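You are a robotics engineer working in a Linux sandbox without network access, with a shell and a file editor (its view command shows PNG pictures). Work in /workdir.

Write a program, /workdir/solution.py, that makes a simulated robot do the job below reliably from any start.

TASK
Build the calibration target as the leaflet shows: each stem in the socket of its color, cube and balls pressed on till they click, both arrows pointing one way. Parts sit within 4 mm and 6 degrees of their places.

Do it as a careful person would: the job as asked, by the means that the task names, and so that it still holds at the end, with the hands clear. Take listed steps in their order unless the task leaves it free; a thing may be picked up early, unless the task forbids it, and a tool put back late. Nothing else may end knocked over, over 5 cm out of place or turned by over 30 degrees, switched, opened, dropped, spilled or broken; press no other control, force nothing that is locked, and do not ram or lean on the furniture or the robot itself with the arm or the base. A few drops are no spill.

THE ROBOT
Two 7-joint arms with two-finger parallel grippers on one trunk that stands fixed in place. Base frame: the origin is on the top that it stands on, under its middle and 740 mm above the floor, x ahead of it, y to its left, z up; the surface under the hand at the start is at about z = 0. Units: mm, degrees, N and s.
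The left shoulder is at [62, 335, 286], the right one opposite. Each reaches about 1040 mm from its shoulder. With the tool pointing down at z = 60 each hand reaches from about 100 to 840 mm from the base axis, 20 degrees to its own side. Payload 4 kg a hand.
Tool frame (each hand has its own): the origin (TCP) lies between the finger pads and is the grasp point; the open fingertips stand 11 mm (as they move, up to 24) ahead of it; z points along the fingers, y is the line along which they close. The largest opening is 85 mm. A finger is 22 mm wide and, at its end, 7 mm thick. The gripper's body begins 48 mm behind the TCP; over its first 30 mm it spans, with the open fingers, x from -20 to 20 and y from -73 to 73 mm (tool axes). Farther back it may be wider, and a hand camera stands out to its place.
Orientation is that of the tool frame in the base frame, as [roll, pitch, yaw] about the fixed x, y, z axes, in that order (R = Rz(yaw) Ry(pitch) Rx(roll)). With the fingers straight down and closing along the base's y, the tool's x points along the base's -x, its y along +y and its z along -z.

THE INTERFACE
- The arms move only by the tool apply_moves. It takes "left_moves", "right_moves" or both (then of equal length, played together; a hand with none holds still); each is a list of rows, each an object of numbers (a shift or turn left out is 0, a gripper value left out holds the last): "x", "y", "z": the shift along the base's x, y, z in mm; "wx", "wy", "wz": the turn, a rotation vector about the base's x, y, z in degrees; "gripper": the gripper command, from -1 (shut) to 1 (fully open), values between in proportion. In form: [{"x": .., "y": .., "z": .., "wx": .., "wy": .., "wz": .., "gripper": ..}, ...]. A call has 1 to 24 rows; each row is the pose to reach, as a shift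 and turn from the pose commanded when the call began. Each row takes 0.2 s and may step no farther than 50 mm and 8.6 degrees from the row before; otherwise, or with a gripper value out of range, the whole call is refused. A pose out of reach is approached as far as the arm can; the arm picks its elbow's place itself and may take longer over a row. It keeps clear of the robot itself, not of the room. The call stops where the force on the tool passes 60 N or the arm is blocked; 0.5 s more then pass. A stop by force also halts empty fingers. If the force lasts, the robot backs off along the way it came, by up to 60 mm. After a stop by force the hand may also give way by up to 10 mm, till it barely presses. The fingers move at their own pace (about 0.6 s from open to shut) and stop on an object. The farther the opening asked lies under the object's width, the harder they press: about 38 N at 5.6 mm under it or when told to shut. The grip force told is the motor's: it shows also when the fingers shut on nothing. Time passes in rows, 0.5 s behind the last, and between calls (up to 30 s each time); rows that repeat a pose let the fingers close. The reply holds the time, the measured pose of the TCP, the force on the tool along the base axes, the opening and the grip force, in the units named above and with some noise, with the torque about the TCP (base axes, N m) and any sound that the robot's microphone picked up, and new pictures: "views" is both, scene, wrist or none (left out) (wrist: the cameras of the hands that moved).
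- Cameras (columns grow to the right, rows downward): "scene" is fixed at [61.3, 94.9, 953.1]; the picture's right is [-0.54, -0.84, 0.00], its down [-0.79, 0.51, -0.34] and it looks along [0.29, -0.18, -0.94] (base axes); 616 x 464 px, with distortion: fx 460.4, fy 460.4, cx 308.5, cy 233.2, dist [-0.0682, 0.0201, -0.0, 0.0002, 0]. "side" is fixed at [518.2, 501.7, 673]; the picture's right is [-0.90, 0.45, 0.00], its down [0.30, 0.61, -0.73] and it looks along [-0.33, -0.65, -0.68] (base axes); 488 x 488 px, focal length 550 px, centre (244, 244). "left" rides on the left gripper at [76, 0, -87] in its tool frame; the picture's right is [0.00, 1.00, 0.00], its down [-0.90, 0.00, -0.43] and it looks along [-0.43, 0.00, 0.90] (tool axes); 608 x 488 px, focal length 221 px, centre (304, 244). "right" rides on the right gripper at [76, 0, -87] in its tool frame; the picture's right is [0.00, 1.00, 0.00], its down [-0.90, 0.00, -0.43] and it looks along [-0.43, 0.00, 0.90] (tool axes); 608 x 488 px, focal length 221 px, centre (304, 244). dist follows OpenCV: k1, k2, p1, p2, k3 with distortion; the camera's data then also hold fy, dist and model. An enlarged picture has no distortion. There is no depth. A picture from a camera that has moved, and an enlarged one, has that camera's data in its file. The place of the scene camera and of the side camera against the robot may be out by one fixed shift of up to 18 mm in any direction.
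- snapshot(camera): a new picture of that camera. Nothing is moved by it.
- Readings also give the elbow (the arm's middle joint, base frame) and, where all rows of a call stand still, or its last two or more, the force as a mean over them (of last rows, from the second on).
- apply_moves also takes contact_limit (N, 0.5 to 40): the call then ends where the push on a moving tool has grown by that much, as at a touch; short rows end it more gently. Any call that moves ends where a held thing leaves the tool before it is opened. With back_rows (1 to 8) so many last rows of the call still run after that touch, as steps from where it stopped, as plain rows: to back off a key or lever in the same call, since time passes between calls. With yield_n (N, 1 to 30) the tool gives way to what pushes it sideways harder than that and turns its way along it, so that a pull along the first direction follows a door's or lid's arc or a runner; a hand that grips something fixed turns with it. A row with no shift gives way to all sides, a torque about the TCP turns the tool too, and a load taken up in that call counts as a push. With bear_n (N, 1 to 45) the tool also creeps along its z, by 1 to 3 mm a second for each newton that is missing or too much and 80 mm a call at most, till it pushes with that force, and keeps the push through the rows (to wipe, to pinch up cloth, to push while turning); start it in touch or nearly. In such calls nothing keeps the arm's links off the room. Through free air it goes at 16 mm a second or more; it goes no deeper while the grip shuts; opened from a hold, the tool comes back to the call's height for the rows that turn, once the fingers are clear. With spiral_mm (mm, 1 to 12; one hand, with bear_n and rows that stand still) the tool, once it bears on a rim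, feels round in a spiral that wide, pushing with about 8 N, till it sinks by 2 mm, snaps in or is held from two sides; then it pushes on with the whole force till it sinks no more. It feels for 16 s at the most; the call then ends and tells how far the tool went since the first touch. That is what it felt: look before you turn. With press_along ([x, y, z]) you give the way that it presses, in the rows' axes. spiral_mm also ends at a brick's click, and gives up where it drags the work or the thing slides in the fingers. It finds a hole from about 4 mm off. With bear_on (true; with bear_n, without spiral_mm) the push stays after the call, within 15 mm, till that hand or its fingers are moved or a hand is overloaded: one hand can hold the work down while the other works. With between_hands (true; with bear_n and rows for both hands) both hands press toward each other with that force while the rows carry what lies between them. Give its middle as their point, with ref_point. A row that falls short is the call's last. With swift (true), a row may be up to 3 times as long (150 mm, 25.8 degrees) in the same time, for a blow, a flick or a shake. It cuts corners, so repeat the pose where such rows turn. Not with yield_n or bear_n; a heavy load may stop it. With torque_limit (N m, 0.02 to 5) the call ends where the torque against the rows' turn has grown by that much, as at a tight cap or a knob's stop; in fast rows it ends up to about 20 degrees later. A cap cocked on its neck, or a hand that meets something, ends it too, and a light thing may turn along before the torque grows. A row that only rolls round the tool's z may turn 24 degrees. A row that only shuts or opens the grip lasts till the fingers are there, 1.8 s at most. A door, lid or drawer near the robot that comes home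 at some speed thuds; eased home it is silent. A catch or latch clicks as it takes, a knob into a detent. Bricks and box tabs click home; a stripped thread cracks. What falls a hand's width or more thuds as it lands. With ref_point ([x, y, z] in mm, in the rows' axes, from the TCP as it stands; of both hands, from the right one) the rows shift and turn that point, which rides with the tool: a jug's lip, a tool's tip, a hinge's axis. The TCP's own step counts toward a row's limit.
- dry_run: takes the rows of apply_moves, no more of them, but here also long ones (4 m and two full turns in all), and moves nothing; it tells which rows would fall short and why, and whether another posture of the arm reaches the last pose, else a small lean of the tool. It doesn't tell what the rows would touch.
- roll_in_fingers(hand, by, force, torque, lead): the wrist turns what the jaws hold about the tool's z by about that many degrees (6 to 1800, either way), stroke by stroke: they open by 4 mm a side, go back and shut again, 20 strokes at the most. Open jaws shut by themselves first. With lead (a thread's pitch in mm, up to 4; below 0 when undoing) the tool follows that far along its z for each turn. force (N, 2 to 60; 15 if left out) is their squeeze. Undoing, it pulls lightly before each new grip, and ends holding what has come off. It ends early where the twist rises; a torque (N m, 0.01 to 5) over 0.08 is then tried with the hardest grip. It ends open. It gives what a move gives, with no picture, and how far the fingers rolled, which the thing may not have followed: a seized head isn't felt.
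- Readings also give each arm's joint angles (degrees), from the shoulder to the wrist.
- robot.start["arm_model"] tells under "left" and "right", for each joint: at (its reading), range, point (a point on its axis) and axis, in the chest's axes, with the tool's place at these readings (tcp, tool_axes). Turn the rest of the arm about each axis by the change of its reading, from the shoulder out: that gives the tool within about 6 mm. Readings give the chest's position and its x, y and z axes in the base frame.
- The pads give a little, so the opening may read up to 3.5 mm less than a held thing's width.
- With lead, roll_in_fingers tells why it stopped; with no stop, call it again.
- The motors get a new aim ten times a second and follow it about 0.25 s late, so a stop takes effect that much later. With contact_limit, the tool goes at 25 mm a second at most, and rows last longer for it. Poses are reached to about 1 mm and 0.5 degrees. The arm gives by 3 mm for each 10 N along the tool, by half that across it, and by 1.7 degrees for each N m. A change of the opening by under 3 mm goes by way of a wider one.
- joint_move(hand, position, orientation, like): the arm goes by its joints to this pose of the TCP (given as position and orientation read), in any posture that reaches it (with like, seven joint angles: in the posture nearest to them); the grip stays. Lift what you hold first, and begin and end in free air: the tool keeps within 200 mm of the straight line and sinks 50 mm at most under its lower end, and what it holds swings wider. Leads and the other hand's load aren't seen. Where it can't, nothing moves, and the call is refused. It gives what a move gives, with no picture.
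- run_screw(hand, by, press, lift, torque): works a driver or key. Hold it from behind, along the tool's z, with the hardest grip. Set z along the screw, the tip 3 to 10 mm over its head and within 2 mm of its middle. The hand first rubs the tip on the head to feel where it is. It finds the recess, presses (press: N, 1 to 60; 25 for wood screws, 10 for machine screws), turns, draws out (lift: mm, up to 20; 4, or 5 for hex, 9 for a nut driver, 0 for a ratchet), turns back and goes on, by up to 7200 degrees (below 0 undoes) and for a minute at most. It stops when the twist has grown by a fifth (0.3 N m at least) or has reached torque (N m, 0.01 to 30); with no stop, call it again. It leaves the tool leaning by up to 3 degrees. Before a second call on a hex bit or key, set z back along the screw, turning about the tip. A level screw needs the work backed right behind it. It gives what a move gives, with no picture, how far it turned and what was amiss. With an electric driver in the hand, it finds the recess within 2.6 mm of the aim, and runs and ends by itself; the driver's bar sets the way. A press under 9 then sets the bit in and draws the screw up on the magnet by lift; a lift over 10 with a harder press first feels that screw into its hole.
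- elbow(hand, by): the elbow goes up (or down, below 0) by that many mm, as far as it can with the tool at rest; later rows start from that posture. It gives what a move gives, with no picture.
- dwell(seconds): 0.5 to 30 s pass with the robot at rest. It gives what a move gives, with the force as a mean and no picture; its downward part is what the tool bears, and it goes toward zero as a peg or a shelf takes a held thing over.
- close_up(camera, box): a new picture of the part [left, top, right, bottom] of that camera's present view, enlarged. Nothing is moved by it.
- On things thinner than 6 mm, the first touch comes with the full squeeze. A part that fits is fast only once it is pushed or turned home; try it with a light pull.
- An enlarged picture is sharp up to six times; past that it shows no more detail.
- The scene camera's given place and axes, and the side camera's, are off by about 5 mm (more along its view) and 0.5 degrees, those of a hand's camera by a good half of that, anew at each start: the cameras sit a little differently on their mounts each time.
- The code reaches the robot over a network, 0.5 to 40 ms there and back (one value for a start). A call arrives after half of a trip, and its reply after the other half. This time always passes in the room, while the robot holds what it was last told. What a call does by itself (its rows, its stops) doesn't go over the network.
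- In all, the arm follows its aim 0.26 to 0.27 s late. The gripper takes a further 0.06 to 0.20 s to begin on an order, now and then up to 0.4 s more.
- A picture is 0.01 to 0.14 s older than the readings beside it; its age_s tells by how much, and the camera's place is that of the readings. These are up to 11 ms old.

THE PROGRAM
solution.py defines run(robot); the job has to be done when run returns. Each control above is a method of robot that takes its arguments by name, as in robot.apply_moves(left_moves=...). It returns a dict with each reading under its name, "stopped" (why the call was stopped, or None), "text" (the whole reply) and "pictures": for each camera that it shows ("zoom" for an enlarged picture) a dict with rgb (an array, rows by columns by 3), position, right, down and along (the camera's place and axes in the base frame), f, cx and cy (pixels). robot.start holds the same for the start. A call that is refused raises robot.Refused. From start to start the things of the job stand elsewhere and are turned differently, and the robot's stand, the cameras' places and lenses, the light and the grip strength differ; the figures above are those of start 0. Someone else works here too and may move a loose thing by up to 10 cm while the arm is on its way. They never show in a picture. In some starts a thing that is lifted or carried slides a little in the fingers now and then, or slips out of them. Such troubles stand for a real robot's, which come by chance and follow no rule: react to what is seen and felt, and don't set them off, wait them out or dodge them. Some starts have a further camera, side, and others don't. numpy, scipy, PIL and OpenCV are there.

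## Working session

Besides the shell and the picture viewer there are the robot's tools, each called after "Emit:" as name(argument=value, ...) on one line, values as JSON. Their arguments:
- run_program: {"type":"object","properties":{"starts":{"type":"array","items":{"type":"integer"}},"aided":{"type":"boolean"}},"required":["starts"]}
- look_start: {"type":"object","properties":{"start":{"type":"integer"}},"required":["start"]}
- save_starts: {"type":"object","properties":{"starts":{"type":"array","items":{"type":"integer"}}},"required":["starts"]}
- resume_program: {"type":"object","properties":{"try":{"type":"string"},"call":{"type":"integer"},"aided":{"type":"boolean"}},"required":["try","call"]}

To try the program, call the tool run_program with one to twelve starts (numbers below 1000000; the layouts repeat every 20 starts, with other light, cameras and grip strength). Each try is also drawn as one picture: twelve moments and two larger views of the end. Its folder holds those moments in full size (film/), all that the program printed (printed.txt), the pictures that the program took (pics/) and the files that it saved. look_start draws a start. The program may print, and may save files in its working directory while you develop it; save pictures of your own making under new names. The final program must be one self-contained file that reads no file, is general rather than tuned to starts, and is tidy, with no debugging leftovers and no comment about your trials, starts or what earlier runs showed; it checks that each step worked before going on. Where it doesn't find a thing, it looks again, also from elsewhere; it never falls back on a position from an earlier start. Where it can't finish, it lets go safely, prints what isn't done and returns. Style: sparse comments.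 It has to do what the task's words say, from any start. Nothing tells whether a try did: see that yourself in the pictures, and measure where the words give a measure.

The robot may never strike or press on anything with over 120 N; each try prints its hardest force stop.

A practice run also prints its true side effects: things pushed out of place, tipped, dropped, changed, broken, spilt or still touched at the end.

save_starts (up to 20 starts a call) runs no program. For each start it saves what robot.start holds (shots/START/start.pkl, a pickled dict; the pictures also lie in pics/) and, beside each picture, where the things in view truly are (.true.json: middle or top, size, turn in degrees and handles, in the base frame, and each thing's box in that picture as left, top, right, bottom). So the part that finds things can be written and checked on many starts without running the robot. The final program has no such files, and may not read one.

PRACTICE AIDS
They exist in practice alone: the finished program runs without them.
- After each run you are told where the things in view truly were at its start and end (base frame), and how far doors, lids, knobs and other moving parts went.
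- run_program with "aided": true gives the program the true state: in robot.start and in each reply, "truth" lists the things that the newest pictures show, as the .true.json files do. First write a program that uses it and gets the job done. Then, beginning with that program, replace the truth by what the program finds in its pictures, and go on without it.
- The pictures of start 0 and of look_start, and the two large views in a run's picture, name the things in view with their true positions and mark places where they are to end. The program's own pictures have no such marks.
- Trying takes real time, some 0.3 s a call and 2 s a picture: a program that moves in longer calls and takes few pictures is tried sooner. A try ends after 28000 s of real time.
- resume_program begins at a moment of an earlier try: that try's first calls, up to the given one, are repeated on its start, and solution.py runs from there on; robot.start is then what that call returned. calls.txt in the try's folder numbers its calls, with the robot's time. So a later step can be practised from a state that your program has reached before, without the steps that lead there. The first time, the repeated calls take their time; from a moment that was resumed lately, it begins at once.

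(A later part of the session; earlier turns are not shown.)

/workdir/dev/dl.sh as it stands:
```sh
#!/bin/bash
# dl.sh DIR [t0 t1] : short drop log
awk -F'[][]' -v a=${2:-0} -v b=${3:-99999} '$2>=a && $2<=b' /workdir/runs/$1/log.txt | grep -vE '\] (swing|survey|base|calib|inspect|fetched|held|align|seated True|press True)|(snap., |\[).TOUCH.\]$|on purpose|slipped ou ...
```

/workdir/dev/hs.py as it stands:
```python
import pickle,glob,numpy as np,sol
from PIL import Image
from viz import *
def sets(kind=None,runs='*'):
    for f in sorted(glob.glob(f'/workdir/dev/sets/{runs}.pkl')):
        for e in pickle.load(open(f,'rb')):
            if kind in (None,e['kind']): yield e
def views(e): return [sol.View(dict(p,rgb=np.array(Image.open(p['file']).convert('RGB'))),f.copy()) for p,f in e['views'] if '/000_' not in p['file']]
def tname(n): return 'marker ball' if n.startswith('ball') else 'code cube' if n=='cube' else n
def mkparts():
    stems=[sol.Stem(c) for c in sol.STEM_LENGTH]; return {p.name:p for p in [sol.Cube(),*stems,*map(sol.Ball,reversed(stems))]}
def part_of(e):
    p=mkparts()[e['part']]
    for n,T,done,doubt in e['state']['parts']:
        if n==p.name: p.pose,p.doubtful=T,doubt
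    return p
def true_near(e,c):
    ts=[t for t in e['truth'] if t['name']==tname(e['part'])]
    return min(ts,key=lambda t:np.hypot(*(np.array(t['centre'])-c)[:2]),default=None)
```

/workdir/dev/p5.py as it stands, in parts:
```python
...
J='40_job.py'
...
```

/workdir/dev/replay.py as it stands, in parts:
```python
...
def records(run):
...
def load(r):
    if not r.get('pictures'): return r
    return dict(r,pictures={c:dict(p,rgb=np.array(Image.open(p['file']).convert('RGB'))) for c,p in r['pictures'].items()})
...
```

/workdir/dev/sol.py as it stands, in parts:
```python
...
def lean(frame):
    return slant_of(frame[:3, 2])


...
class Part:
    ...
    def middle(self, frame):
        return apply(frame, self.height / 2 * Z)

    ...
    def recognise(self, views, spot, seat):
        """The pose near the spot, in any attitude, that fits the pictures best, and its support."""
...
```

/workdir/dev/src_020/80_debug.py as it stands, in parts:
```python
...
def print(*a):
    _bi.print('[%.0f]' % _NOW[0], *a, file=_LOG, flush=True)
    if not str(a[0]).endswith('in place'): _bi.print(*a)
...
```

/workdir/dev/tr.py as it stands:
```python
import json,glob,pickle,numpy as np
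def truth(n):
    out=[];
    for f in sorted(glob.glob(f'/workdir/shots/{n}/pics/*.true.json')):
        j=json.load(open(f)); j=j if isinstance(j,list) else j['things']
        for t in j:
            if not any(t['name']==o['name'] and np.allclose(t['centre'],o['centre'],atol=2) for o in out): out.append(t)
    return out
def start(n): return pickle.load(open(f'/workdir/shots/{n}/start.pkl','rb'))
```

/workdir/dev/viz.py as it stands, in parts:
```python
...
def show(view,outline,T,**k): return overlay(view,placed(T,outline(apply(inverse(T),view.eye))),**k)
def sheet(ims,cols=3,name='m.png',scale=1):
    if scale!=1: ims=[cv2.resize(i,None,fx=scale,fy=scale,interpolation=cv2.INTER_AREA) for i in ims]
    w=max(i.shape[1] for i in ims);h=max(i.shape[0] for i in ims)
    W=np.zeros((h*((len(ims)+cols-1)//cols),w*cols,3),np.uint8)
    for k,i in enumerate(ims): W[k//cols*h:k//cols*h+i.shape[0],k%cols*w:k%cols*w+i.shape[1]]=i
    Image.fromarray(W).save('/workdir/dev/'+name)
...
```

```bash
cd /workdir/dev; W=210 ./dl.sh 028_start218 0 362; echo ...; awk -F'[][]' '$2>=1082' ../runs/028_start218/log.txt | cut -c1-200; echo; W=210 ./dl.sh 028_start154 0 520; echo;  W=210 ./dl.sh 028_start46; python3 - <<'E'
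from tr import *
for t in truth(0): print(t['name'],t['size'])
E
```

```text
 [60] plan cube right (289 -411 31 y30 l12) goal (260 -97 34 y51 l0)
 [65] plan cube right (291 -412 31 y26 l12) goal (260 -97 34 y51 l0)
[88] cube: in place
 [88] plan blue stem right (285 210 112 y0 l0) goal (270 -166 16 y-23 l0)
 [92] plan blue stem right (285 205 112 y0 l0) goal (270 -166 16 y7 l0)
[116] blue stem: in place
 [122] plan green stem left (295 310 92 y-75 l0) goal (192 -110 16 y-8 l0)
 [126] plan green stem left (297 304 92 y-75 l0) goal (192 -110 16 y7 l0)
[149] green stem: in place
 [149] plan yellow stem left (277 160 72 y-75 l0) goal (234 -34 16 y6 l0)
 [154] plan yellow stem left (279 155 72 y-75 l0) goal (234 -34 16 y6 l0)
[178] yellow stem: in place
 [185] plan red stem right (290 260 52 y90 l0) goal (329 -101 16 y6 l0)
 [192] plan red stem right (291 254 52 y90 l0) goal (329 -101 16 y6 l0)
[219] red stem: in place
 [219] plan ball-red right (362 130 27 y90 l0) goal (329 -100 72 y7 l0)
 [225] plan ball-red right (364 127 27 y90 l0) goal (329 -100 72 y-8 l0)
 [237] right (363 126 130 y90 l0) F [-0 0 0] w 0 ['stopped in row 1 (right hand): the held thing left the tool; the commanded pose is now the measured one']
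[237] ball-red: the right arm was stopped: stopped in row 1 (right hand): the held thing left the tool; the commanded pose is now the measured one
 [253] assign ball-red [ 337 -270. ] TRUE ([335, 227, 11], 80) ([417, -287, 16], 0) ([489, -209, 16], 0) ([337, -267, 16], 0)
 [253] plan ball-red right (337 -270 27 y15 l0) goal (329 -100 72 y7 l0)
 [260] plan ball-red right (337 -267 27 y15 l0) goal (329 -100 72 y7 l0)
 [279] press False [1 0 8. 0 0 0]
 [289] plan ball-yellow right (420 -287 27 y15 l0) goal (234 -34 92 y7 l0)
 [293] plan ball-yellow right (416 -287 27 y15 l0) goal (234 -34 92 y7 l0)
 [317] plan ball-green right (492 -210 27 y75 l0) goal (192 -110 112 y-53 l0)
 [322] plan ball-green right (489 -209 27 y75 l0) goal (192 -110 112 y6 l0)
 [356] plan ball-blue right (337 225 27 y180 l0) goal (270 -166 132 y-97 l0)
[362] ball-blue: it is not seen standing where it was expected
...
  [1082] inspect (470.0 358.7 0.0 y-0.0 l0.0) sup [0.86, 0.86, 0.96, 0.96, 0.46, 0.96] TRUE (array([-0. ,  0.3,  0.5]), 0)
  [1082] plan ball on the blue stem left (470.0 358.7 27.5 y45.0 l0.0) height 93 1 goal (270.6 -166.0 132.0 y-52.9 l0.0)
  [1092] held moved [ 0.  -0.1 -0. ] [0.1 0.1 0. ] sup [0.91, 0.7, 0.91, 0.9, 0.61] TRUE (array([-0.1,  0.1, -0.4]), 1)
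  [1092] fetched [-0.5  0.2  0.   0.   0.  -0. ] sup [0.91, 0.9, 0.61] w 24.1 TRUE (array([ 0.4, -0.9, 25.5]), 1)
  [1096] left (366.6 83.6 195.2 y16.9 l0.4) F [-1.  -1.9  1.5] w 0.0 ['heard: thud', 'stopped in row 9 (left hand): the held thing left the tool; the commanded pose is now the measured one']
[1096] ball on the blue stem: the left arm was stopped: stopped in row 9 (left hand): the held thing left the tool; the commanded pose is now the measured one
  [1112] swing left (420.0 380.0 379.9 y-90.2 l0.1) [-12.   7.  -4.  86.   0.  87.  98.]
  [1126] assign ball on the blue stem [617.5 257.5]  TRUE ([622.0, 259.0, 11.0], 80)
  [1126] survey base (297.5 -117.5 0.0 y52.0 l0.0) bal(617.5 257.5 0 y0 l0)
  [1132] plan ball on the blue stem left (617.5 257.5 27.5 y-75.0 l0.0) height 303 1 goal (307.3 -186.1 132.0 y-8.0 l0.0)
[1136] ball on the blue stem: it is not seen standing where it was expected
  [1151] examine (635.4 251.8 8.0 y147.4 l79.0) axis 151 sup [0.8, 0.6, 0.92] TRUE (array([-0.2, -0.3,  0. ]), 80)
  [1151] plan ball on the blue stem left (614.0 263.8 25.2 y-29.2 l45.0) height 90 1 goal (470.0 240.0 0.0 y-105.0 l0.0)
  [1178] left (473.6 252.4 28.1 y75.6 l34.1) F [ 0.  -0.3  0.8] w 24.2 ['TOUCH']
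[1190] Not done: ball on the blue stem
[1190] real seconds 915

 [68] plan cube right (377 -285 32 y-67 l0) goal (370 -146 34 y-179 l0)
 [75] plan cube right (376 -281 32 y19 l0) goal (370 -146 34 y-179 l0)
 [79] plan cube right (376 -282 32 y19 l0) goal (370 -146 34 y-179 l0)
[104] cube: in place
 [104] plan blue stem right (280 145 112 y0 l0) goal (418 -96 16 y90 l0)
 [108] plan blue stem right (281 143 112 y0 l0) goal (418 -96 16 y90 l0)
[122] blue stem: the right arm was stopped: stopped in row 13 (right hand): the held thing left the tool; the commanded pose is now the measured one
 [142] examine (379 -92 20 y-57 l89) axis -58 sup [0.53, 0.82, 0.72] TRUE (([ 0, -0, -0]), 90)
 [142] plan blue stem right (432 -176 43 y122 l22) goal (241 -71 5 y135 l90)
[161] blue stem: the right arm was stopped: stopped in row 17 (right hand): the force on the tool changed by as much as was asked; the commanded pose now lies on the row's line, as far along as the tool got
 [184] examine (379 -92 20 y-72 l89) axis -57 sup [0.75, 0.84, 0.74] TRUE (([ 0, -0, -0]), 90)
 [184] plan blue stem right (433 -176 43 y-57 l22) goal (241 -71 5 y135 l90)
[208] blue stem: the right arm was stopped: stopped in row 17 (right hand): the force on the tool changed by as much as was asked; the commanded pose now lies on the row's line, as far along as the tool got
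 [226] examine (379 -92 20 y122 l90) axis -57 sup [0.77, 0.75, 0.71] TRUE (([ 0, -0, -0]), 90)
 [235] plan blue stem left (432 -176 42 y-57 l22) goal (241 -71 5 y135 l90)
[248] blue stem: the left arm was stopped: stopped in row 17 (left hand): the force on the tool changed by as much as was asked; the commanded pose now lies on the row's line, as far along as the tool got
 [274] examine (379 -92 20 y-57 l89) axis -57 sup [0.77, 0.77, 0.74] TRUE (([ 0, -0, -0]), 90)
 [274] plan blue stem right (426 -165 42 y-57 l12) goal (241 -71 5 y135 l90)
 [341] examine (240 -71 6 y93 l90) axis 135 sup [0.79, 0.93, 0.83] TRUE (([-0, 0, -0]), 90)
 [349] plan blue stem right (166 2 26 y135 l45) goal (418 -96 16 y75 l0)
[379] blue stem: in place
 [379] plan green stem right (300 242 92 y75 l0) goal (422 -193 16 y-0 l0)
 [386] plan green stem right (301 241 92 y75 l0) goal (422 -193 16 y-0 l0)
[412] green stem: in place
 [412] plan yellow stem right (270 95 72 y75 l0) goal (336 -206 16 y0 l0)
 [418] plan yellow stem right (272 94 72 y75 l0) goal (336 -206 16 y0 l0)
[444] yellow stem: in place
 [444] plan red stem right (290 195 52 y75 l0) goal (330 -90 16 y15 l0)
 [450] plan red stem right (291 192 52 y75 l0) goal (330 -90 16 y15 l0)
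[474] red stem: in place
 [480] plan ball-red left (185 -155 27 y-90 l0) goal (330 -90 72 y-0 l0)
 [485] plan ball-red left (190 -153 27 y-90 l0) goal (330 -90 72 y-0 l0)
 [508] plan ball-yellow left (227 -280 27 y-90 l0) goal (336 -206 92 y0 l0)
 [513] plan ball-yellow left (231 -278 27 y-90 l0) goal (336 -206 92 y0 l0)

 [58] plan cube right (390 -227 32 y105 l0) goal (281 -49 34 y0 l0)
 [62] plan cube right (389 -222 32 y106 l0) goal (281 -49 34 y0 l0)
[86] cube: in place
 [86] plan blue stem right (200 162 112 y15 l0) goal (234 -101 16 y-13 l0)
 [90] plan blue stem right (199 166 112 y15 l0) goal (234 -101 16 y1 l0)
[113] blue stem: in place
 [113] plan green stem right (240 255 92 y15 l0) goal (228 -4 16 y1 l0)
 [120] plan green stem right (237 259 92 y15 l0) goal (228 -4 16 y1 l0)
[146] green stem: in place
 [146] plan yellow stem right (182 117 72 y15 l0) goal (314 10 16 y1 l0)
 [151] plan yellow stem right (180 120 72 y15 l0) goal (314 10 16 y1 l0)
[173] yellow stem: in place
 [173] plan red stem right (220 210 52 y15 l0) goal (322 -105 16 y1 l0)
 [177] plan red stem right (218 213 52 y15 l0) goal (322 -105 16 y1 l0)
[200] red stem: in place
 [200] plan ball-red right (322 -292 27 y-15 l0) goal (321 -105 72 y1 l0)
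 [206] plan ball-red right (318 -294 27 y-15 l0) goal (321 -105 72 y1 l0)
 [229] plan ball-yellow right (490 -285 27 y60 l0) goal (313 10 92 y-73 l0)
 [234] plan ball-yellow right (485 -284 27 y60 l0) goal (313 10 92 y1 l0)
[253] ball-yellow: the right arm was stopped: stopped in row 9 (right hand): the held thing left the tool; the commanded pose is now the measured one
 [269] assign ball-yellow [137 -55. ] TRUE ([139, -58, 16], 0) ([68, -180, 16], 0) ([294, 126, 11], 80)
 [269] plan ball-yellow right (137 -55 27 y0 l0) goal (313 10 92 y16 l0)
 [276] plan ball-yellow right (138 -57 27 y0 l0) goal (313 10 92 y1 l0)
 [302] plan ball-green left (65 -177 27 y-60 l0) goal (229 -5 112 y-29 l0)
 [308] plan ball-green left (68 -179 27 y-60 l0) goal (229 -5 112 y1 l0)
 [330] plan ball-blue left (295 125 27 y-60 l0) goal (234 -100 132 y0 l0)
[334] ball-blue: it is not seen standing where it was expected
[357] ball-blue: it is not where it was expected
 [380] assign ball-blue [325. 140.] TRUE ([294, 126, 11], 80)
 [380] plan ball-blue right (325 140 27 y0 l0) goal (254 -87 132 y-15 l0)
[387] ball-blue: it is not seen standing where it was expected
 [403] examine (279 128 8 y-9 l79) axis -11 sup [0.95, 0.56, 0] TRUE (([-0, 0. , -0]), 80)
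 [403] plan ball-blue right (302 124 27 y-11 l33) goal (350 180 0 y45 l0)
 [436] plan ball-blue right (350 180 27 y45 l0) goal (254 -87 132 y45 l0)
 [442] plan ball-blue right (349 179 27 y45 l0) goal (254 -87 132 y0 l0)
[472] The target is built.
[472] real seconds 337
target base [176.0, 176.0, 46.0]
green stem [12.0, 12.0, 104.0]
red stem [12.0, 12.0, 64.0]
blue stem [12.0, 12.0, 124.0]
yellow stem [12.0, 12.0, 84.0]
marker ball [25.0, 23.0, 31.0]
marker ball [25.0, 23.0, 31.0]
marker ball [25.0, 23.0, 31.0]
marker ball [25.0, 23.0, 31.0]
code cube [40.0, 40.0, 40.0]
leaflet [420.0, 193.0, 265.0]
stem holder [210.0, 60.0, 22.0]
notebook [155.0, 210.0, 13.0]
pen pot [80.0, 80.0, 98.0]
```

```bash
cd /workdir/dev; for n in 178 186 130 108; do echo == $n; W=200 ./dl.sh 028_start$n | grep -v "in place" | grep -vE '^ \[[0-9]+\] plan' ; done; grep -c dry_run ../runs/028_start178/calls.txt; cat t20.py t10.py
```

```text
== 178
 [251] left (431 -278 325 y-58 l16) F [ -9 32. -21] w 48 ['left hand out of reach, approached as far as the arm can: row 1 (row 1: the arm would meet the other arm; shor']
[251] ball-yellow: the left arm falls short
[399] The target is built.
[399] real seconds 468
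== 186
[188] red stem: it does not lie right between the fingers
[361] The target is built.
[361] real seconds 285
== 130
[66] cube: it is not seen standing where it was expected
[83] cube: it is not where it was expected
 [101] assign cube [ 382 -427] TRUE ([382, -428, 20], 0)
 [273] press False [ 0 0 14 0. 0. 0]
 [368] press False [ 0 -0 7 -0 -0 -0. ]
 [374] press False [ 0 -1. 7 0. 0 -0. ]
[434] The target is built.
[434] real seconds 315
== 108
 [166] press False [ 1 0 16 -0 -0 0]
 [239] press False [-0 0 15 0. 0. -0. ]
[254] ball-red: it is not where it was
 [272] assign ball-red [ 175. -247] TRUE ([424, -203, 16], 0) ([221, -130, 16], 0) ([172, -248, 16], 0) ([322, -65, 16], 0)
[415] The target is built.
[415] real seconds 311
481
from viz import *
import json,sys
d=sys.argv[1]; ims=[]
for n in sys.argv[2:]:
    j=json.load(open(f'/workdir/runs/{d}/pics/{n}.json')); im=np.array(Image.open(f'/workdir/runs/{d}/pics/{n}.png').convert('RGB')); ims.append(im)
sheet(ims,3)
from viz import *
from replay import *
import sys
# usage: t10.py dir t0 t1 [by]  -> best fit per view
m=replay('/workdir/runs/'+sys.argv[1],float(sys.argv[3])+1)
best={}
for f in m.FITS:
    if float(sys.argv[2])<=f.t<=float(sys.argv[3]):
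        k=(id(f.view),f.by,getattr(f.outline,'__name__',''))
        if k not in best or f.sup>best[k].sup: best[k]=f
ims=[]
for f in best.values():
    if len(sys.argv)>4 and sys.argv[4] not in f.by+f.outline.__name__: continue
    im=show(f.view,f.outline,f.pose); cv2.putText(im,'%.0f %s %.2f'%(f.t,f.by,f.sup),(5,22),0,.7,(0,255,255),2); ims.append(im)
    print(f.t,f.by,f.sup,f.pose[:3,3])
sheet(ims[:12],4 if len(ims)>6 else 3,scale=.66 if len(ims)>6 else .8)
```

```bash
cd /workdir/dev; awk -F'[][]' '$2>=215 && $2<=300' ../runs/028_start178/log.txt | cut -c1-220; grep -n "" ../runs/028_start178/calls.txt | sed -n 1,3p; awk '{print}' ../runs/028_start178/calls.txt | grep -v dry_run | sed -n 150,190p | cut -c1-160; cat src/90_record.py; cat replay.py; ls ../runs/028_start178 ../runs/028_start178/film
```

```text
  [216] inspect (337.1 -267.2 0.0 y-0.0 l0.0) sup [0.89, 0.48, 0.96, 0.96, 0.31, 0.27] TRUE (array([-0.1,  0.2,  0.5]), 0)
  [216] plan ball on the red stem right (337.1 -267.2 27.5 y75.0 l0.0) height 93 1 goal (329.5 -100.8 72.0 y6.6 l0.0)
  [223] held moved [ 0.   0.  -0.3] [-0.   0.1 -0. ] sup [0.93, 0.94, 0.93, 0.64, 0.7] TRUE (array([ 0.9, -0. , -0.3]), 0)
  [223] fetched [-0.3 -1.1  0.   0.  -0.   0. ] sup [0.93, 0.64, 0.7] w 24.0 TRUE (array([ 0.2,  1.4, 25.5]), 0)
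  [226] base (260.4 -97.5 -0.0 y51.7 l0.0) True sup [0.66]
  [228] held moved [ 0.  -0.  -0.1] [-0.   0.1 -0. ] sup [0.91, 0.92, 0.91, 0.71, 0.61] TRUE (array([ 0.5,  0.2, -0.2]), 0)
  [228] align (329.5 -99.7 99.7 y81.7 l0.5) change [ 0.2  0.1 -0.1 -0.1  0.1  0. ] sup [0.92]
  [235] right (329.2 -100.0 99.8 y81.6 l0.5) F [-0.8  0.1  0.3] w 24.0 ['heard: snap', 'TOUCH']
  [235] press True [-0.3 -0.3  0.1  0.1 -0.  -0.1]
  [238] seated True 0.99 [-0.  -0.   0.5  0.1 -0.1 -0. ]
[238] ball on the red stem: in place
  [246] plan ball on the yellow stem left (419.1 -283.4 28.2 y-60.0 l12.0) height 303 1 goal (234.4 -33.6 92.0 y-23.3 l0.0)
  [251] left (431.1 -278.6 325.1 y-58.4 l16.3) F [ -9.1  32.  -21.1] w 48.7 ['left hand out of reach, approached as far as the arm can: row 1 (row 1: the arm would meet the other arm; shor']
[251] ball on the yellow stem: the left arm falls short
  [260] plan ball on the yellow stem left (418.4 -284.1 28.2 y-30.0 l12.0) height 226 2 goal (234.4 -33.6 92.0 y-23.3 l0.0)
  [270] inspect (417.0 -286.6 -0.0 y0.0 l0.0) sup [0.73, 0.91, 0.91, 0.91, 0.27, 0.49] TRUE (array([-0. , -0.4,  0.5]), 0)
  [280] plan ball on the yellow stem left (415.4 -285.7 28.2 y-30.0 l12.0) height 226 2 goal (234.4 -33.6 92.0 y6.7 l0.0)
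  [298] held moved [ 0.  -0.  -0.1] [-0.   0.1 -0. ] sup [0.93, 0.9, 0.93, 0.67, 0.75] TRUE (array([-0. ,  0.2, -0.5]), 0)
  [298] fetched [-0.6  0.5  0.  -0.  -0.  -0. ] sup [0.93, 0.67, 0.75] w 24.1 TRUE (array([-0.4,  0.2, 24.5]), 0)
1:1 1.5 s apply_moves
2:2 4.4 s joint_move
3:3 5.9 s apply_moves
190 215.7 s snapshot
191 215.9 s close_up
194 217.9 s apply_moves
195 220.2 s apply_moves
196 221.6 s apply_moves
197 221.6 s close_up
198 223.2 s apply_moves
199 223.2 s close_up
201 224.7 s apply_moves
202 226.5 s apply_moves
203 226.5 s snapshot
204 227.7 s apply_moves
205 227.7 s close_up
206 229.9 s apply_moves
207 230.8 s apply_moves
208 231.7 s apply_moves
209 234.6 s apply_moves
210 235.9 s apply_moves
211 237.5 s apply_moves
212 237.5 s close_up
324 243.4 s apply_moves
325 245.8 s apply_moves
328 249.8 s apply_moves
329 250.6 s apply_moves
330 251.5 s apply_moves
331 252.3 s apply_moves
332 253.2 s apply_moves
333 254.0 s apply_moves
335 258.6 s apply_moves
336 259.8 s apply_moves
450 265.8 s apply_moves
451 268.8 s apply_moves
452 270.3 s apply_moves
453 270.3 s snapshot
454 270.5 s close_up
457 272.3 s apply_moves
458 275.1 s apply_moves
459 277.0 s apply_moves
460 279.7 s apply_moves
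574 286.8 s apply_moves
575 289.7 s apply_moves


import pickle as _pk, time as _tm, traceback as _tb
np.set_printoptions(precision=1, suppress=True, linewidth=200)
class _Rec:
    def __init__(s, robot):
        s._r = robot; s.Refused = robot.Refused; s.start = robot.start; s._f = open('rec.pkl', 'wb'); s._put('start', {}, robot.start)
    def _put(s, name, kw, r):
        if isinstance(r, dict):
            r = dict(r); r['pictures'] = {c: {k: v for k, v in p.items() if k != 'rgb'} for c, p in r.get('pictures', {}).items()}
        _pk.dump((name, kw, r), s._f); s._f.flush()
    def __getattr__(s, name):
        def f(**kw):
            try: r = getattr(s._r, name)(**kw)
            except s.Refused as e:
                s._put(name, kw, str(e)); raise
            if 'truth' in r: globals()['_TRUTH'] = r['truth']; globals().get('_ALL', {}).update({(t['name'], tuple(np.round(np.array(t['centre']) / 8))): t for t in r['truth']})
            s._put(name, kw, r); return r
        return f
_run = run
def run(robot):
    t = _tm.time()
    try: _run(_Rec(robot))
    finally: print('real seconds %.0f' % (_tm.time() - t))
"""replay(run): runs the run's own solution.py on its recorded replies; FITS lists (time, views, outline, result pose, support, caller)."""
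import pickle,glob,types,io,contextlib,sys,os,numpy as np
from PIL import Image
class End(BaseException): pass
def records(run):
    d=glob.glob(f'/workdir/runs/{run:03d}_*')[0] if isinstance(run,int) else run
    f=open(d+'/rec.pkl','rb'); out=[]
    while True:
        try: out.append(pickle.load(f))
        except EOFError: break
    nums=sorted({os.path.basename(p).split('_')[0] for p in glob.glob(d+'/pics/*.png')},key=int); k=0
    for n,kw,r in out:
        if isinstance(r,dict) and r.get('pictures'):
            for c,p in r['pictures'].items(): p['file']=f'{d}/pics/{nums[k]}_{c}.png' if k<len(nums) else None
            k+=1
    return d,out
def load(r):
    if not r.get('pictures'): return r
    return dict(r,pictures={c:dict(p,rgb=np.array(Image.open(p['file']).convert('RGB'))) for c,p in r['pictures'].items()})
class Fake:
    class Refused(Exception): pass
    def __init__(s,recs,until): s.recs=recs; s.i=0; s.start=load(recs[0][2]); s.until=until; s.time=0
    def __getattr__(s,name):
        def f(**kw):
            s.i+=1
            if s.i>=len(s.recs) or s.time>s.until: raise End
            n,k,r=s.recs[s.i]
            if n!=name: print('DIVERGED',s.i,n,name,file=sys.stderr); raise End
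            if isinstance(r,str): raise s.Refused(r)
            s.time=r.get('time',s.time); return load(r)
        return f
def replay(run,until=1e9,src=None,quiet=True):
    d,recs=records(run); text=open(src or d+'/solution.py').read().split('import pickle as _pk')[0]
    m=types.ModuleType('m'); exec(compile(text,'solution','exec'),m.__dict__)
    R=Fake(recs,until); m.FITS=[]; m.VIEWS=[]; loc=m.locate; vi=m.View.__init__
    def locate(views,outline,guess,*a,**k):
        r=loc(views,outline,guess,*a,**k)
        m.FITS.append(types.SimpleNamespace(t=R.time,call=R.i,view=views[0],outline=outline,guess=guess,pose=r[0],sup=r[1],by=sys._getframe(1).f_code.co_name,args=a)); return r
    def init(s,pic,*a,**k):
        vi(s,pic,*a,**k)
        if not any(pic is p for p in R.start['pictures'].values()): s.t=R.time; s.file=pic.get('file'); m.VIEWS.append(s)
    m.locate=locate; m.View.__init__=init; m.job=m.Job(R); m.R=R
    with contextlib.redirect_stdout(io.StringIO()) if quiet else contextlib.nullcontext():
        try: m.job.run()
        except End: pass
    return m
../runs/028_start178:
calls.txt
film
film.png
log.txt
pics
printed.txt
rec.pkl
solution.py

../runs/028_start178/film:
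00_0s.png
01_25s.png
02_44s.png
03_69s.png
04_91s.png
05_118s.png
06_141s.png
07_177s.png
08_220s.png
09_277s.png
10_326s.png
11_399s.png
```

```bash
cd /workdir/dev; python3 - <<'E'
from replay import *
np.set_printoptions(precision=0,suppress=True,linewidth=220)
d,R=records('/workdir/runs/028_start178')
k=0
for i,(n,kw,r) in enumerate(R):
    if n=='apply_moves' and 237<r['time']<261:
        print(i,round(r['time'],1),list(kw),len(list(kw.values())[0]))
        for a in ('left','right'): print('   ',a,np.array(r[a+'_position']),np.array(r[a+'_orientation']),'F',np.array(r[a+'_wrist_force']),'el',np.array(r[a+'_elbow']),np.array(r[a+'_joint angles']))
        e=[l for l in r['text'].split('\n') if 'reach' in l]
        if e: print(e[0][:500])
    if n=='dry_run' and i in (213,214,215,216,326,327): print(i,r['text'][:500])
E
```

```text
211 237.5 ['right_moves'] 5
    left [420. 380. 380.] [-180.   -0.  -90.] F [-1. -1.  0.] el [108. 343. 705.] [-10.   7.  -2.  86.  -0.  87.  98.]
    right [ 330. -100.  160.] [-179.    0.   82.] F [-0. -0. -0.] el [ 293. -364.  636.] [168. -35. 108. 117.  39.  58.   2.]
213 every row is in reach
214 right hand would fall short: row 4, 5 (row 4: joint 1 at its end (1 is at the shoulder); short by 28.0 mm and 1.0 degrees; another posture of the arm reaches the last pose)
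215 right hand would fall short: row 6, 7 (row 6: joint 1 at its end (1 is at the shoulder); short by 55.0 mm and 15.0 degrees; another posture of the arm reaches the last pose)
216 right hand would fall short: row 6, 7 (row 6: joint 1 at its end (1 is at the shoulder); short by 55.0 mm and 15.0 degrees; another posture of the arm reaches the last pose)
324 243.4 ['right_moves'] 6
    left [420. 380. 380.] [-180.   -0.  -90.] F [ 0.  1. -0.] el [108. 343. 705.] [-10.   7.  -2.  86.   0.  87.  98.]
    right [ 329. -100.  304.] [-179.    0.   82.] F [-0. -0. -1.] el [ 224. -389.  668.] [156. -25.  93. 100.  25.  80.  13.]
325 245.8 ['right_moves'] 9
    left [420. 380. 380.] [-180.   -0.  -90.] F [ 0. -0. -1.] el [109. 342. 705.] [-10.   7.  -2.  86.   0.  87.  98.]
    right [ 421. -380.  381.] [-180.    0.   90.] F [0. 1. 0.] el [ 180. -568.  612.] [115. -40.  72.  87.  39. 104.  53.]
326 every row is in reach
327 every row is in reach
328 249.8 ['left_moves'] 17
    left [ 431. -278.  324.] [179. -17. -58.] F [ -9.  28. -22.] el [246.  77. 565.] [ 54.  48. -12.  33.   9.  82.  -3.]
    right [ 425. -392.  390.] [-179.   -8.   88.] F [  8. -29.  22.] el [ 177. -594.  594.] [112. -44.  71.  83.  36. 105.  55.]
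329 250.6 ['left_moves'] 3
    left [ 431. -279.  325.] [179. -16. -58.] F [ -9.  32. -21.] el [249.  71. 559.] [ 55.  50. -12.  30.   9.  85.  -3.]
    right [ 425. -393.  390.] [-178.   -9.   88.] F [ 10. -32.  23.] el [ 178. -595.  593.] [112. -44.  71.  82.  36. 105.  55.]
left hand out of reach, approached as far as the arm can: row 1 (row 1: the arm would meet the other arm; short by 6.0 mm and 1.0 degrees)
330 251.5 ['left_moves'] 2
    left [ 431. -279.  325.] [179. -16. -58.] F [-10.  32. -22.] el [249.  71. 559.] [ 55.  50. -12.  30.   9.  85.  -3.]
    right [ 425. -393.  389.] [-178.   -9.   88.] F [ 10. -32.  22.] el [ 178. -596.  591.] [112. -44.  71.  82.  36. 105.  55.]
331 252.3 ['left_moves'] 1
    left [ 431. -279.  325.] [179. -16. -58.] F [-10.  32. -22.] el [249.  71. 559.] [ 55.  50. -12.  30.   9.  85.  -3.]
    right [ 425. -393.  389.] [-178.   -9.   88.] F [ 10. -32.  22.] el [ 178. -596.  591.] [112. -44.  71.  82.  36. 105.  55.]
332 253.2 ['right_moves'] 2
    left [ 431. -279.  325.] [179. -16. -58.] F [-10.  32. -22.] el [249.  71. 559.] [ 55.  50. -12.  30.   9.  85.  -3.]
    right [ 425. -393.  389.] [-178.   -9.   88.] F [ 10. -31.  22.] el [ 178. -596.  591.] [112. -44.  71.  82.  36. 105.  55.]
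333 254.0 ['right_moves'] 1
    left [ 431. -279.  325.] [179. -16. -58.] F [-10.  32. -21.] el [249.  71. 559.] [ 55.  50. -12.  30.   9.  85.  -3.]
    right [ 425. -393.  389.] [-178.   -9.   88.] F [ 10. -32.  21.] el [ 178. -596.  591.] [112. -44.  71.  82.  36. 105.  55.]
335 258.6 ['left_moves'] 17
    left [405. 374. 353.] [-179.    5.  -92.] F [1. 0. 1.] el [ 87. 340. 707.] [-6.  4. -4. 94.  5. 80. 94.]
    right [ 421. -380.  381.] [-180.    0.   90.] F [ 1. -0.  0.] el [ 183. -569.  613.] [115. -40.  72.  87.  39. 104.  53.]
336 259.8 ['left_moves'] 3
    left [420. 380. 380.] [-180.    0.  -90.] F [ 0.  0. -0.] el [110. 345. 705.] [-9.  7. -2. 86.  0. 87. 98.]
    right [ 421. -380.  381.] [-180.    0.   90.] F [ 0. -1. -0.] el [ 183. -569.  613.] [115. -40.  72.  87.  39. 104.  53.]
```

View /workdir/runs/028_start178/film/09_277s.png

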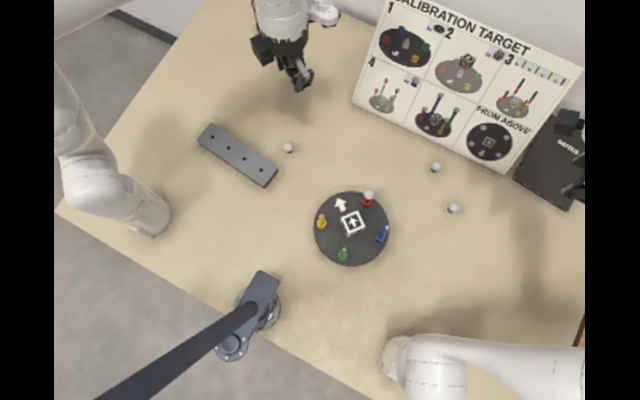

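```bash
cd /workdir/dev
cat harvest.py viz.py; (python3 harvest.py 028_start46 > /tmp/h1.txt 2>&1 & python3 harvest.py 028_start154 > /tmp/h2.txt 2>&1; wait); python3 harvest.py 028_start218 > /tmp/h3.txt 2>&1; tail -2 /tmp/h?.txt; ls sets
```

```text
"""harvest.py DIR : replays a run and pickles its surveys / examines / inspects with the truth to dev/sets/DIR.pkl"""
import sys,os,pickle,copy,types,io,contextlib,numpy as np,cv2
from replay import *
cv2.setNumThreads(1)
name=sys.argv[1]; d,recs=records('/workdir/runs/'+name)
os.makedirs('/tmp/h_'+name,exist_ok=True); os.chdir('/tmp/h_'+name)
text=open(d+'/solution.py').read().split('import pickle as _pk')[0]
m=types.ModuleType('m'); exec(compile(text,'solution','exec'),m.__dict__)
R=Fake(recs,1e9); VIEWS=[]; vi=m.View.__init__; OUT=[]
def init(s,pic,*a,**k):
    vi(s,pic,*a,**k); s.pic={k:v for k,v in pic.items() if k!='rgb'}; VIEWS.append(s)
    for k in range(max(0,len(VIEWS)-30),len(VIEWS)-20): VIEWS[k]=None
m.View.__init__=init
def pack(vs): return [(v.pic,v.frame.copy()) for v in vs if v]
def truth(a,b):
    out={}
    for n,k,r in recs[a:b+1]:
        if isinstance(r,dict):
            for t in r.get('truth',[]): out[(t['name'],tuple(np.round(np.array(t['centre'])/6)))]=t
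    return list(out.values())
def state(j): return dict(base=j.base,parts=[(p.name,None if p.pose is None else p.pose.copy(),p.done,p.doubtful) for p in j.parts],clutter=j.clutter.copy(),body=j.body.copy(),table=j.table,mistaken=list(j.mistaken),mounts=[a.mount for a in j.arms])
def hook(kind,get):
    f=getattr(m.Job,kind)
    def g(j,*a):
        n,i,st,t=len(VIEWS),R.i,state(j),R.time; ok=False
        try: r=f(j,*a); ok=True; return r
        finally:
            part=get(a); vs=VIEWS[n:]
            OUT.append(dict(kind=kind,t=t,call=i,run=name,part=part and part.name,state=st,after=state(j),ok=ok,views=pack(vs),truth=truth(i+1,R.i)))
    setattr(m.Job,kind,g)
hook('survey',lambda a:a[0] if a else None); hook('examine',lambda a:a[0]); hook('inspect',lambda a:a[1])
with contextlib.redirect_stdout(io.StringIO()):
    try: m.Job(R).run()
    except End: pass
os.makedirs('/workdir/dev/sets',exist_ok=True); pickle.dump(OUT,open(f'/workdir/dev/sets/{name}.pkl','wb')); print(name,len(OUT),R.time)
import sys,pickle,os
from sol import *
from PIL import Image
np.set_printoptions(precision=2,suppress=True,linewidth=200)
def overlay(view,rows,out=None,col=(255,0,255),s=1):
    im=cv2.resize(view.rgb,None,fx=s,fy=s,interpolation=cv2.INTER_CUBIC) if out is None else out
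    im=im.copy()
    for u in view.project(rows[:,:3]):
        if np.abs(u).max()<5000: cv2.circle(im,tuple(np.round(((u+.5)*s-.5)*8).astype(int)),8,col,-1,cv2.LINE_AA,3)
    return im
def show(view,outline,T,**k): return overlay(view,placed(T,outline(apply(inverse(T),view.eye))),**k)
def sheet(ims,cols=3,name='m.png',scale=1):
    if scale!=1: ims=[cv2.resize(i,None,fx=scale,fy=scale,interpolation=cv2.INTER_AREA) for i in ims]
    w=max(i.shape[1] for i in ims);h=max(i.shape[0] for i in ims)
    W=np.zeros((h*((len(ims)+cols-1)//cols),w*cols,3),np.uint8)
    for k,i in enumerate(ims): W[k//cols*h:k//cols*h+i.shape[0],k%cols*w:k%cols*w+i.shape[1]]=i
    Image.fromarray(W).save('/workdir/dev/'+name)
def oldview(f,m):
    d=pickle.load(open(f,'rb'));c=d['pic'];tool=pose(d['pose'][d['cam']][0],View.given_frame(c)[:3,:3]@CAMERA_AXES.T)
    v=View(c,tool@shift(76.3+m[0],m[1],-86.7+m[2])@turn(*m[3:])@pose(axes=CAMERA_AXES)); v.tool=tool; return v
def kept(f):
    d=pickle.load(open(f,'rb')); return View(d,d['frame'])
019_start20.pkl
019_start25.pkl
019_start27.pkl
019_start30.pkl
019_start32.pkl
019_start34.pkl
019_start35.pkl
019_start38.pkl
028_start154.pkl
028_start218.pkl
028_start46.pkl
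first.dat
hues.npy
stats.npytail: option used in invalid context -- 2
```

```bash
cd /workdir/dev; cat > t25.py <<'E'
# draw examine sets: t25.py RUN t t ...
from hs import *
import sys
ims=[]
for a in sys.argv[1:]:
    run,t=a.split(':')
    e=min(sets('examine',run),key=lambda e:abs(e['t']-float(t)))
    p=part_of(e); spot=p.middle(p.pose); vs=views(e)
    for v in vs: v.balance=1.0
    T,s=p.recognise(vs,spot,e['state']['base']@p.seat); print(e['t'],spot,p.middle(T),lean(T),s,true_near(e,spot)['centre'])
    ims+=[show(v,p.outline,T) for v in vs]
sheet(ims,3,scale=.8)
E
python3 t25.py 028_start46:335 028_start154:550 028_start218:363 028_start154:125
```

```text
336.8 [295.  125.   15.5] [294.06 126.22  11.55] 79.04536558072384 0.543046357615894 [294.0, 126.0, 11.0]
549.4 [ 262.5 -130.    15.5] [ 264.13 -130.56   11.32] 80.82530271110986 0.6490066225165563 [264.0, -131.0, 11.0]
363.8 [337.5 225.   15.5] [335.06 226.57  11.17] 79.28931763993847 0.7522123893805309 [335.0, 227.0, 11.0]
123.5 [418.53 -96.48  78.  ] [ 412.67 -144.71   20.71] 90.0549603058368 0.7337278106508875 [413.0, -145.0, 20.0]
```

View /workdir/dev/m.png

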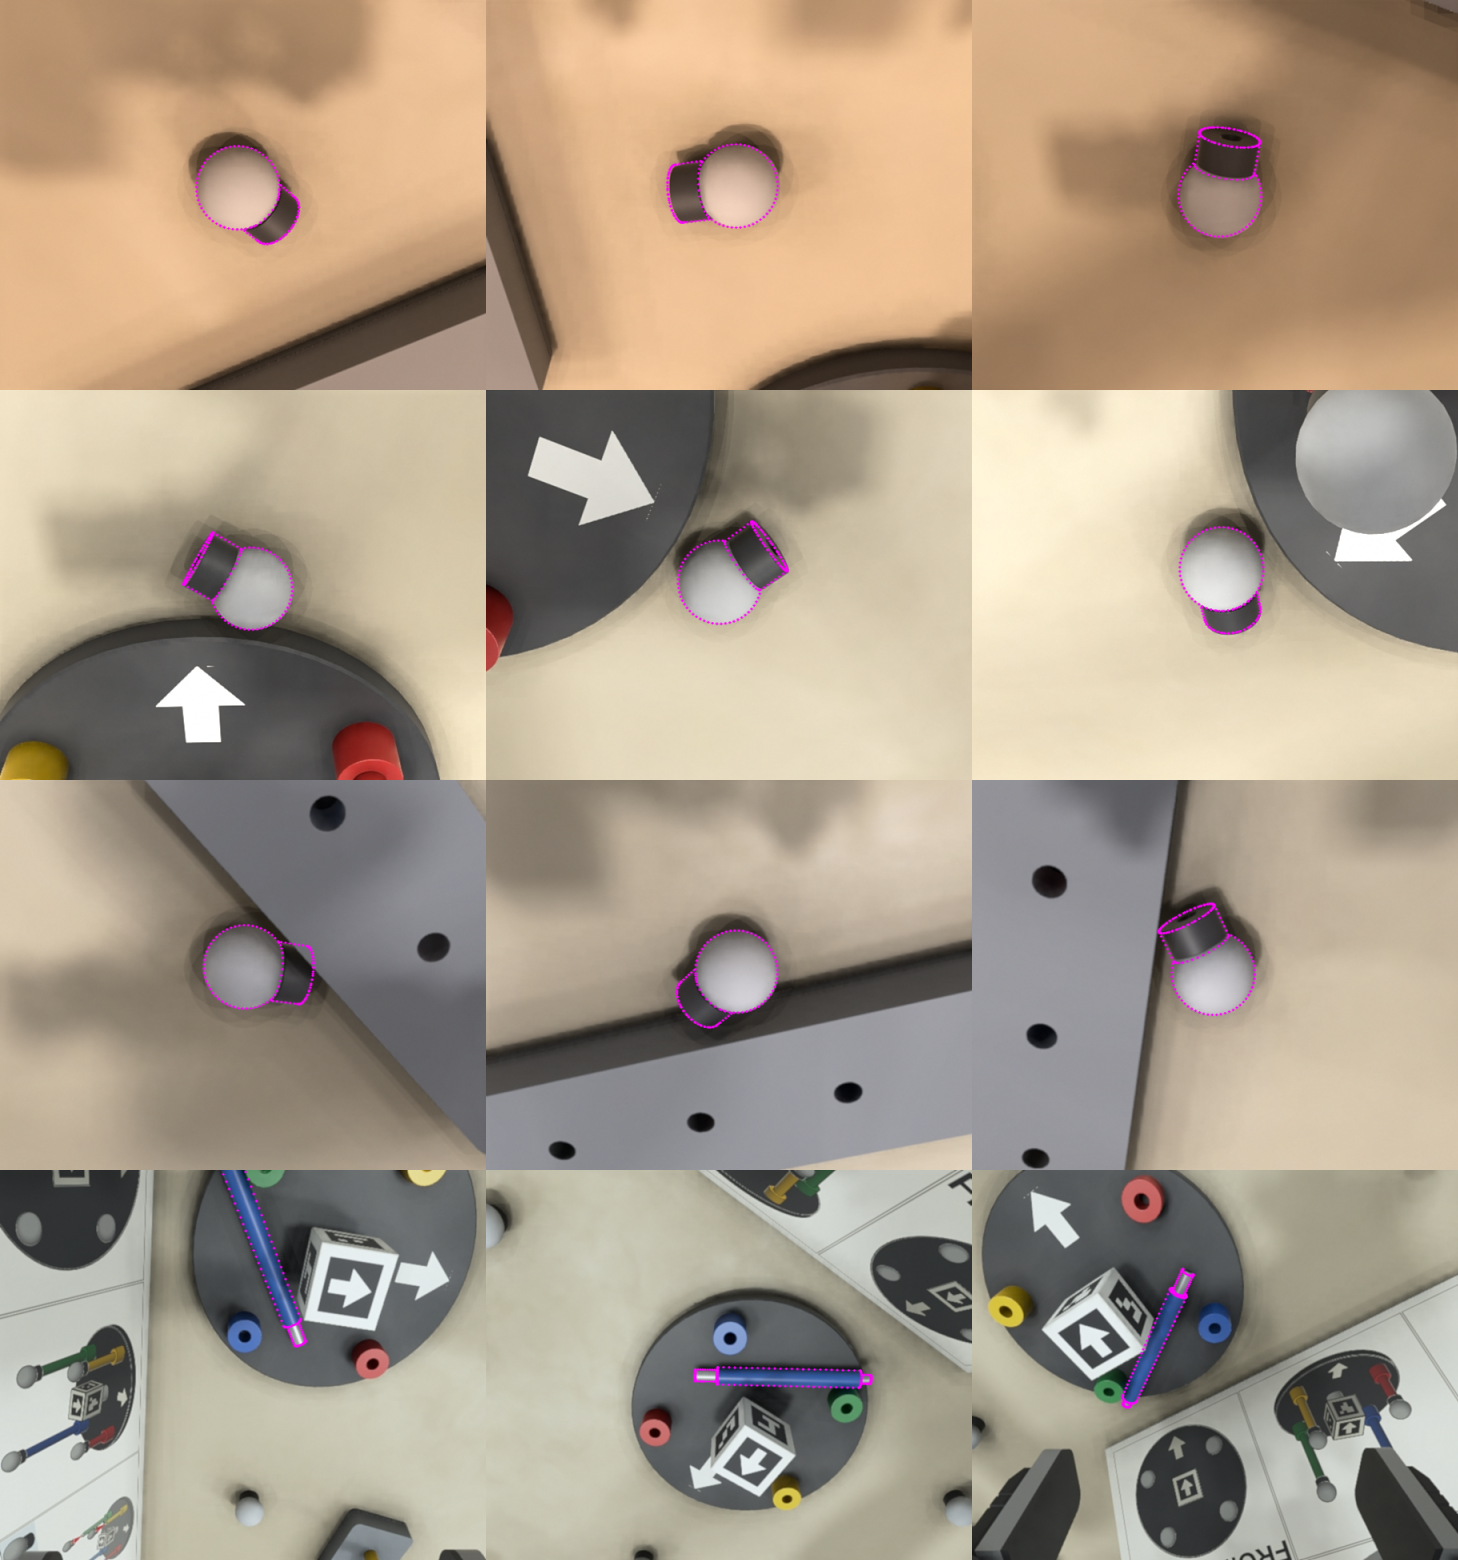

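```bash
cd /workdir/dev; cat > t26.py <<'E'
# scan recordings for forces, wound-up postures
import sys,glob,pickle,numpy as np
np.set_printoptions(precision=0,suppress=True,linewidth=220)
for d in sorted(sum((glob.glob(f'/workdir/runs/{a}*') for a in sys.argv[1:]),[])):
    try: f=open(d+'/rec.pkl','rb')
    except OSError: continue
    big=[]; J={'left':[],'right':[]}; dry=0; fail=0; near=(1e9,0)
    while True:
        try: n,kw,r=pickle.load(f)
        except EOFError: break
        if n=='dry_run': dry+=1; fail+=isinstance(r,str) or 'fall short' in r['text']
        if n in('apply_moves','joint_move') and isinstance(r,dict):
            near=min(near,(np.hypot(*(np.array(r['left_position'])-r['right_position'])[:2]),r['time']))
            for a in J:
                F=np.array(r[a+'_wrist_force'])
                if np.linalg.norm(F)>9 and 'contact_limit' not in kw: big.append((round(r['time']),a[0],round(np.linalg.norm(F))))
                if r['time']>15: J[a].append(r[a+'_joint angles'])
    m={a:np.abs(np.array(J[a])).max(0)[[0,2,4]] for a in J}
    print(d.split('/')[-1],'j135',m['left'],m['right'],'dry',dry,fail,'near %.0f'%near[0],big[:6])
E
python3 t26.py 018 020 028
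```

```text
018_start12 j135 [84. 37. 19.] [69. 28. 15.] dry 59 0 near 174 []
018_start13 j135 [80. 57. 39.] [ 80. 115.  72.] dry 64 1 near 157 []
018_start14 j135 [82. 40. 27.] [ 63. 103.  69.] dry 61 0 near 182 []
018_start15 j135 [72. 44. 20.] [56. 62. 50.] dry 57 0 near 261 []
018_start16 j135 [88. 49. 33.] [68. 37. 32.] dry 81 14 near 229 []
018_start17 j135 [84. 45. 39.] [ 61. 120.  54.] dry 59 0 near 230 []
018_start18 j135 [83. 32. 21.] [175. 136.  73.] dry 79 18 near 218 []
018_start19 j135 [74. 49. 39.] [68. 39. 19.] dry 58 0 near 217 []
018_start4 j135 [83. 44. 35.] [61. 73. 54.] dry 62 4 near 228 []
018_start7 j135 [75. 28. 22.] [66. 54. 45.] dry 60 0 near 155 []
018_start8 j135 [ 97. 158.  53.] [ 73. 105.  71.] dry 87 12 near 164 []
020_start40 j135 [83. 44. 35.] [61. 40. 24.] dry 72 0 near 171 []
020_start41 j135 [77. 41. 23.] [65. 49. 34.] dry 60 0 near 188 []
020_start42 j135 [148. 154. 145.] [ 67. 115.  51.] dry 156 72 near 124 []
020_start43 j135 [138. 155.  45.] [68. 76. 50.] dry 74 4 near 211 []
020_start44 j135 [81. 50. 39.] [63. 63. 40.] dry 64 2 near 197 []
020_start45 j135 [77. 25. 16.] [75. 29. 22.] dry 57 0 near 231 []
020_start46 j135 [81. 31. 17.] [68. 55. 47.] dry 96 1 near 247 []
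020_start47 j135 [75. 28. 21.] [70. 43. 35.] dry 61 0 near 160 []
020_start48 j135 [ 98. 159.  51.] [71. 69. 39.] dry 65 2 near 161 []
020_start49 j135 [77. 23. 15.] [70. 30. 15.] dry 58 0 near 162 []
028_start108 j135 [ 88. 159.  48.] [70. 72. 41.] dry 66 0 near 167 []
028_start119 j135 [72. 48. 38.] [66. 45. 22.] dry 58 0 near 215 []
028_start124 j135 [80. 50. 39.] [60. 73. 42.] dry 62 0 near 230 []
028_start130 j135 [83. 42. 24.] [54. 65. 36.] dry 70 0 near 151 []
028_start137 j135 [84. 42. 30.] [ 63. 116.  56.] dry 62 0 near 226 []
028_start143 j135 [137. 154.  47.] [67. 73. 53.] dry 59 0 near 212 []
028_start154 j135 [104.  74.  62.] [ 75. 103.  76.] dry 180 9 near 183 []
028_start178 j135 [109.  89.  24.] [176. 140.  65.] dry 481 375 near 94 [(250, 'l', 37), (250, 'r', 38), (251, 'l', 39), (251, 'r', 40), (252, 'l', 40), (252, 'r', 40)]
028_start186 j135 [78. 37. 26.] [76. 40. 20.] dry 70 8 near 217 []
028_start193 j135 [ 98. 106. 112.] [ 89. 111.  76.] dry 65 2 near 168 []
028_start218 j135 [ 94. 120. 165.] [69. 72. 50.] dry 177 10 near 82 []
028_start46 j135 [79. 37. 29.] [ 74. 112. 140.] dry 86 0 near 212 []
```

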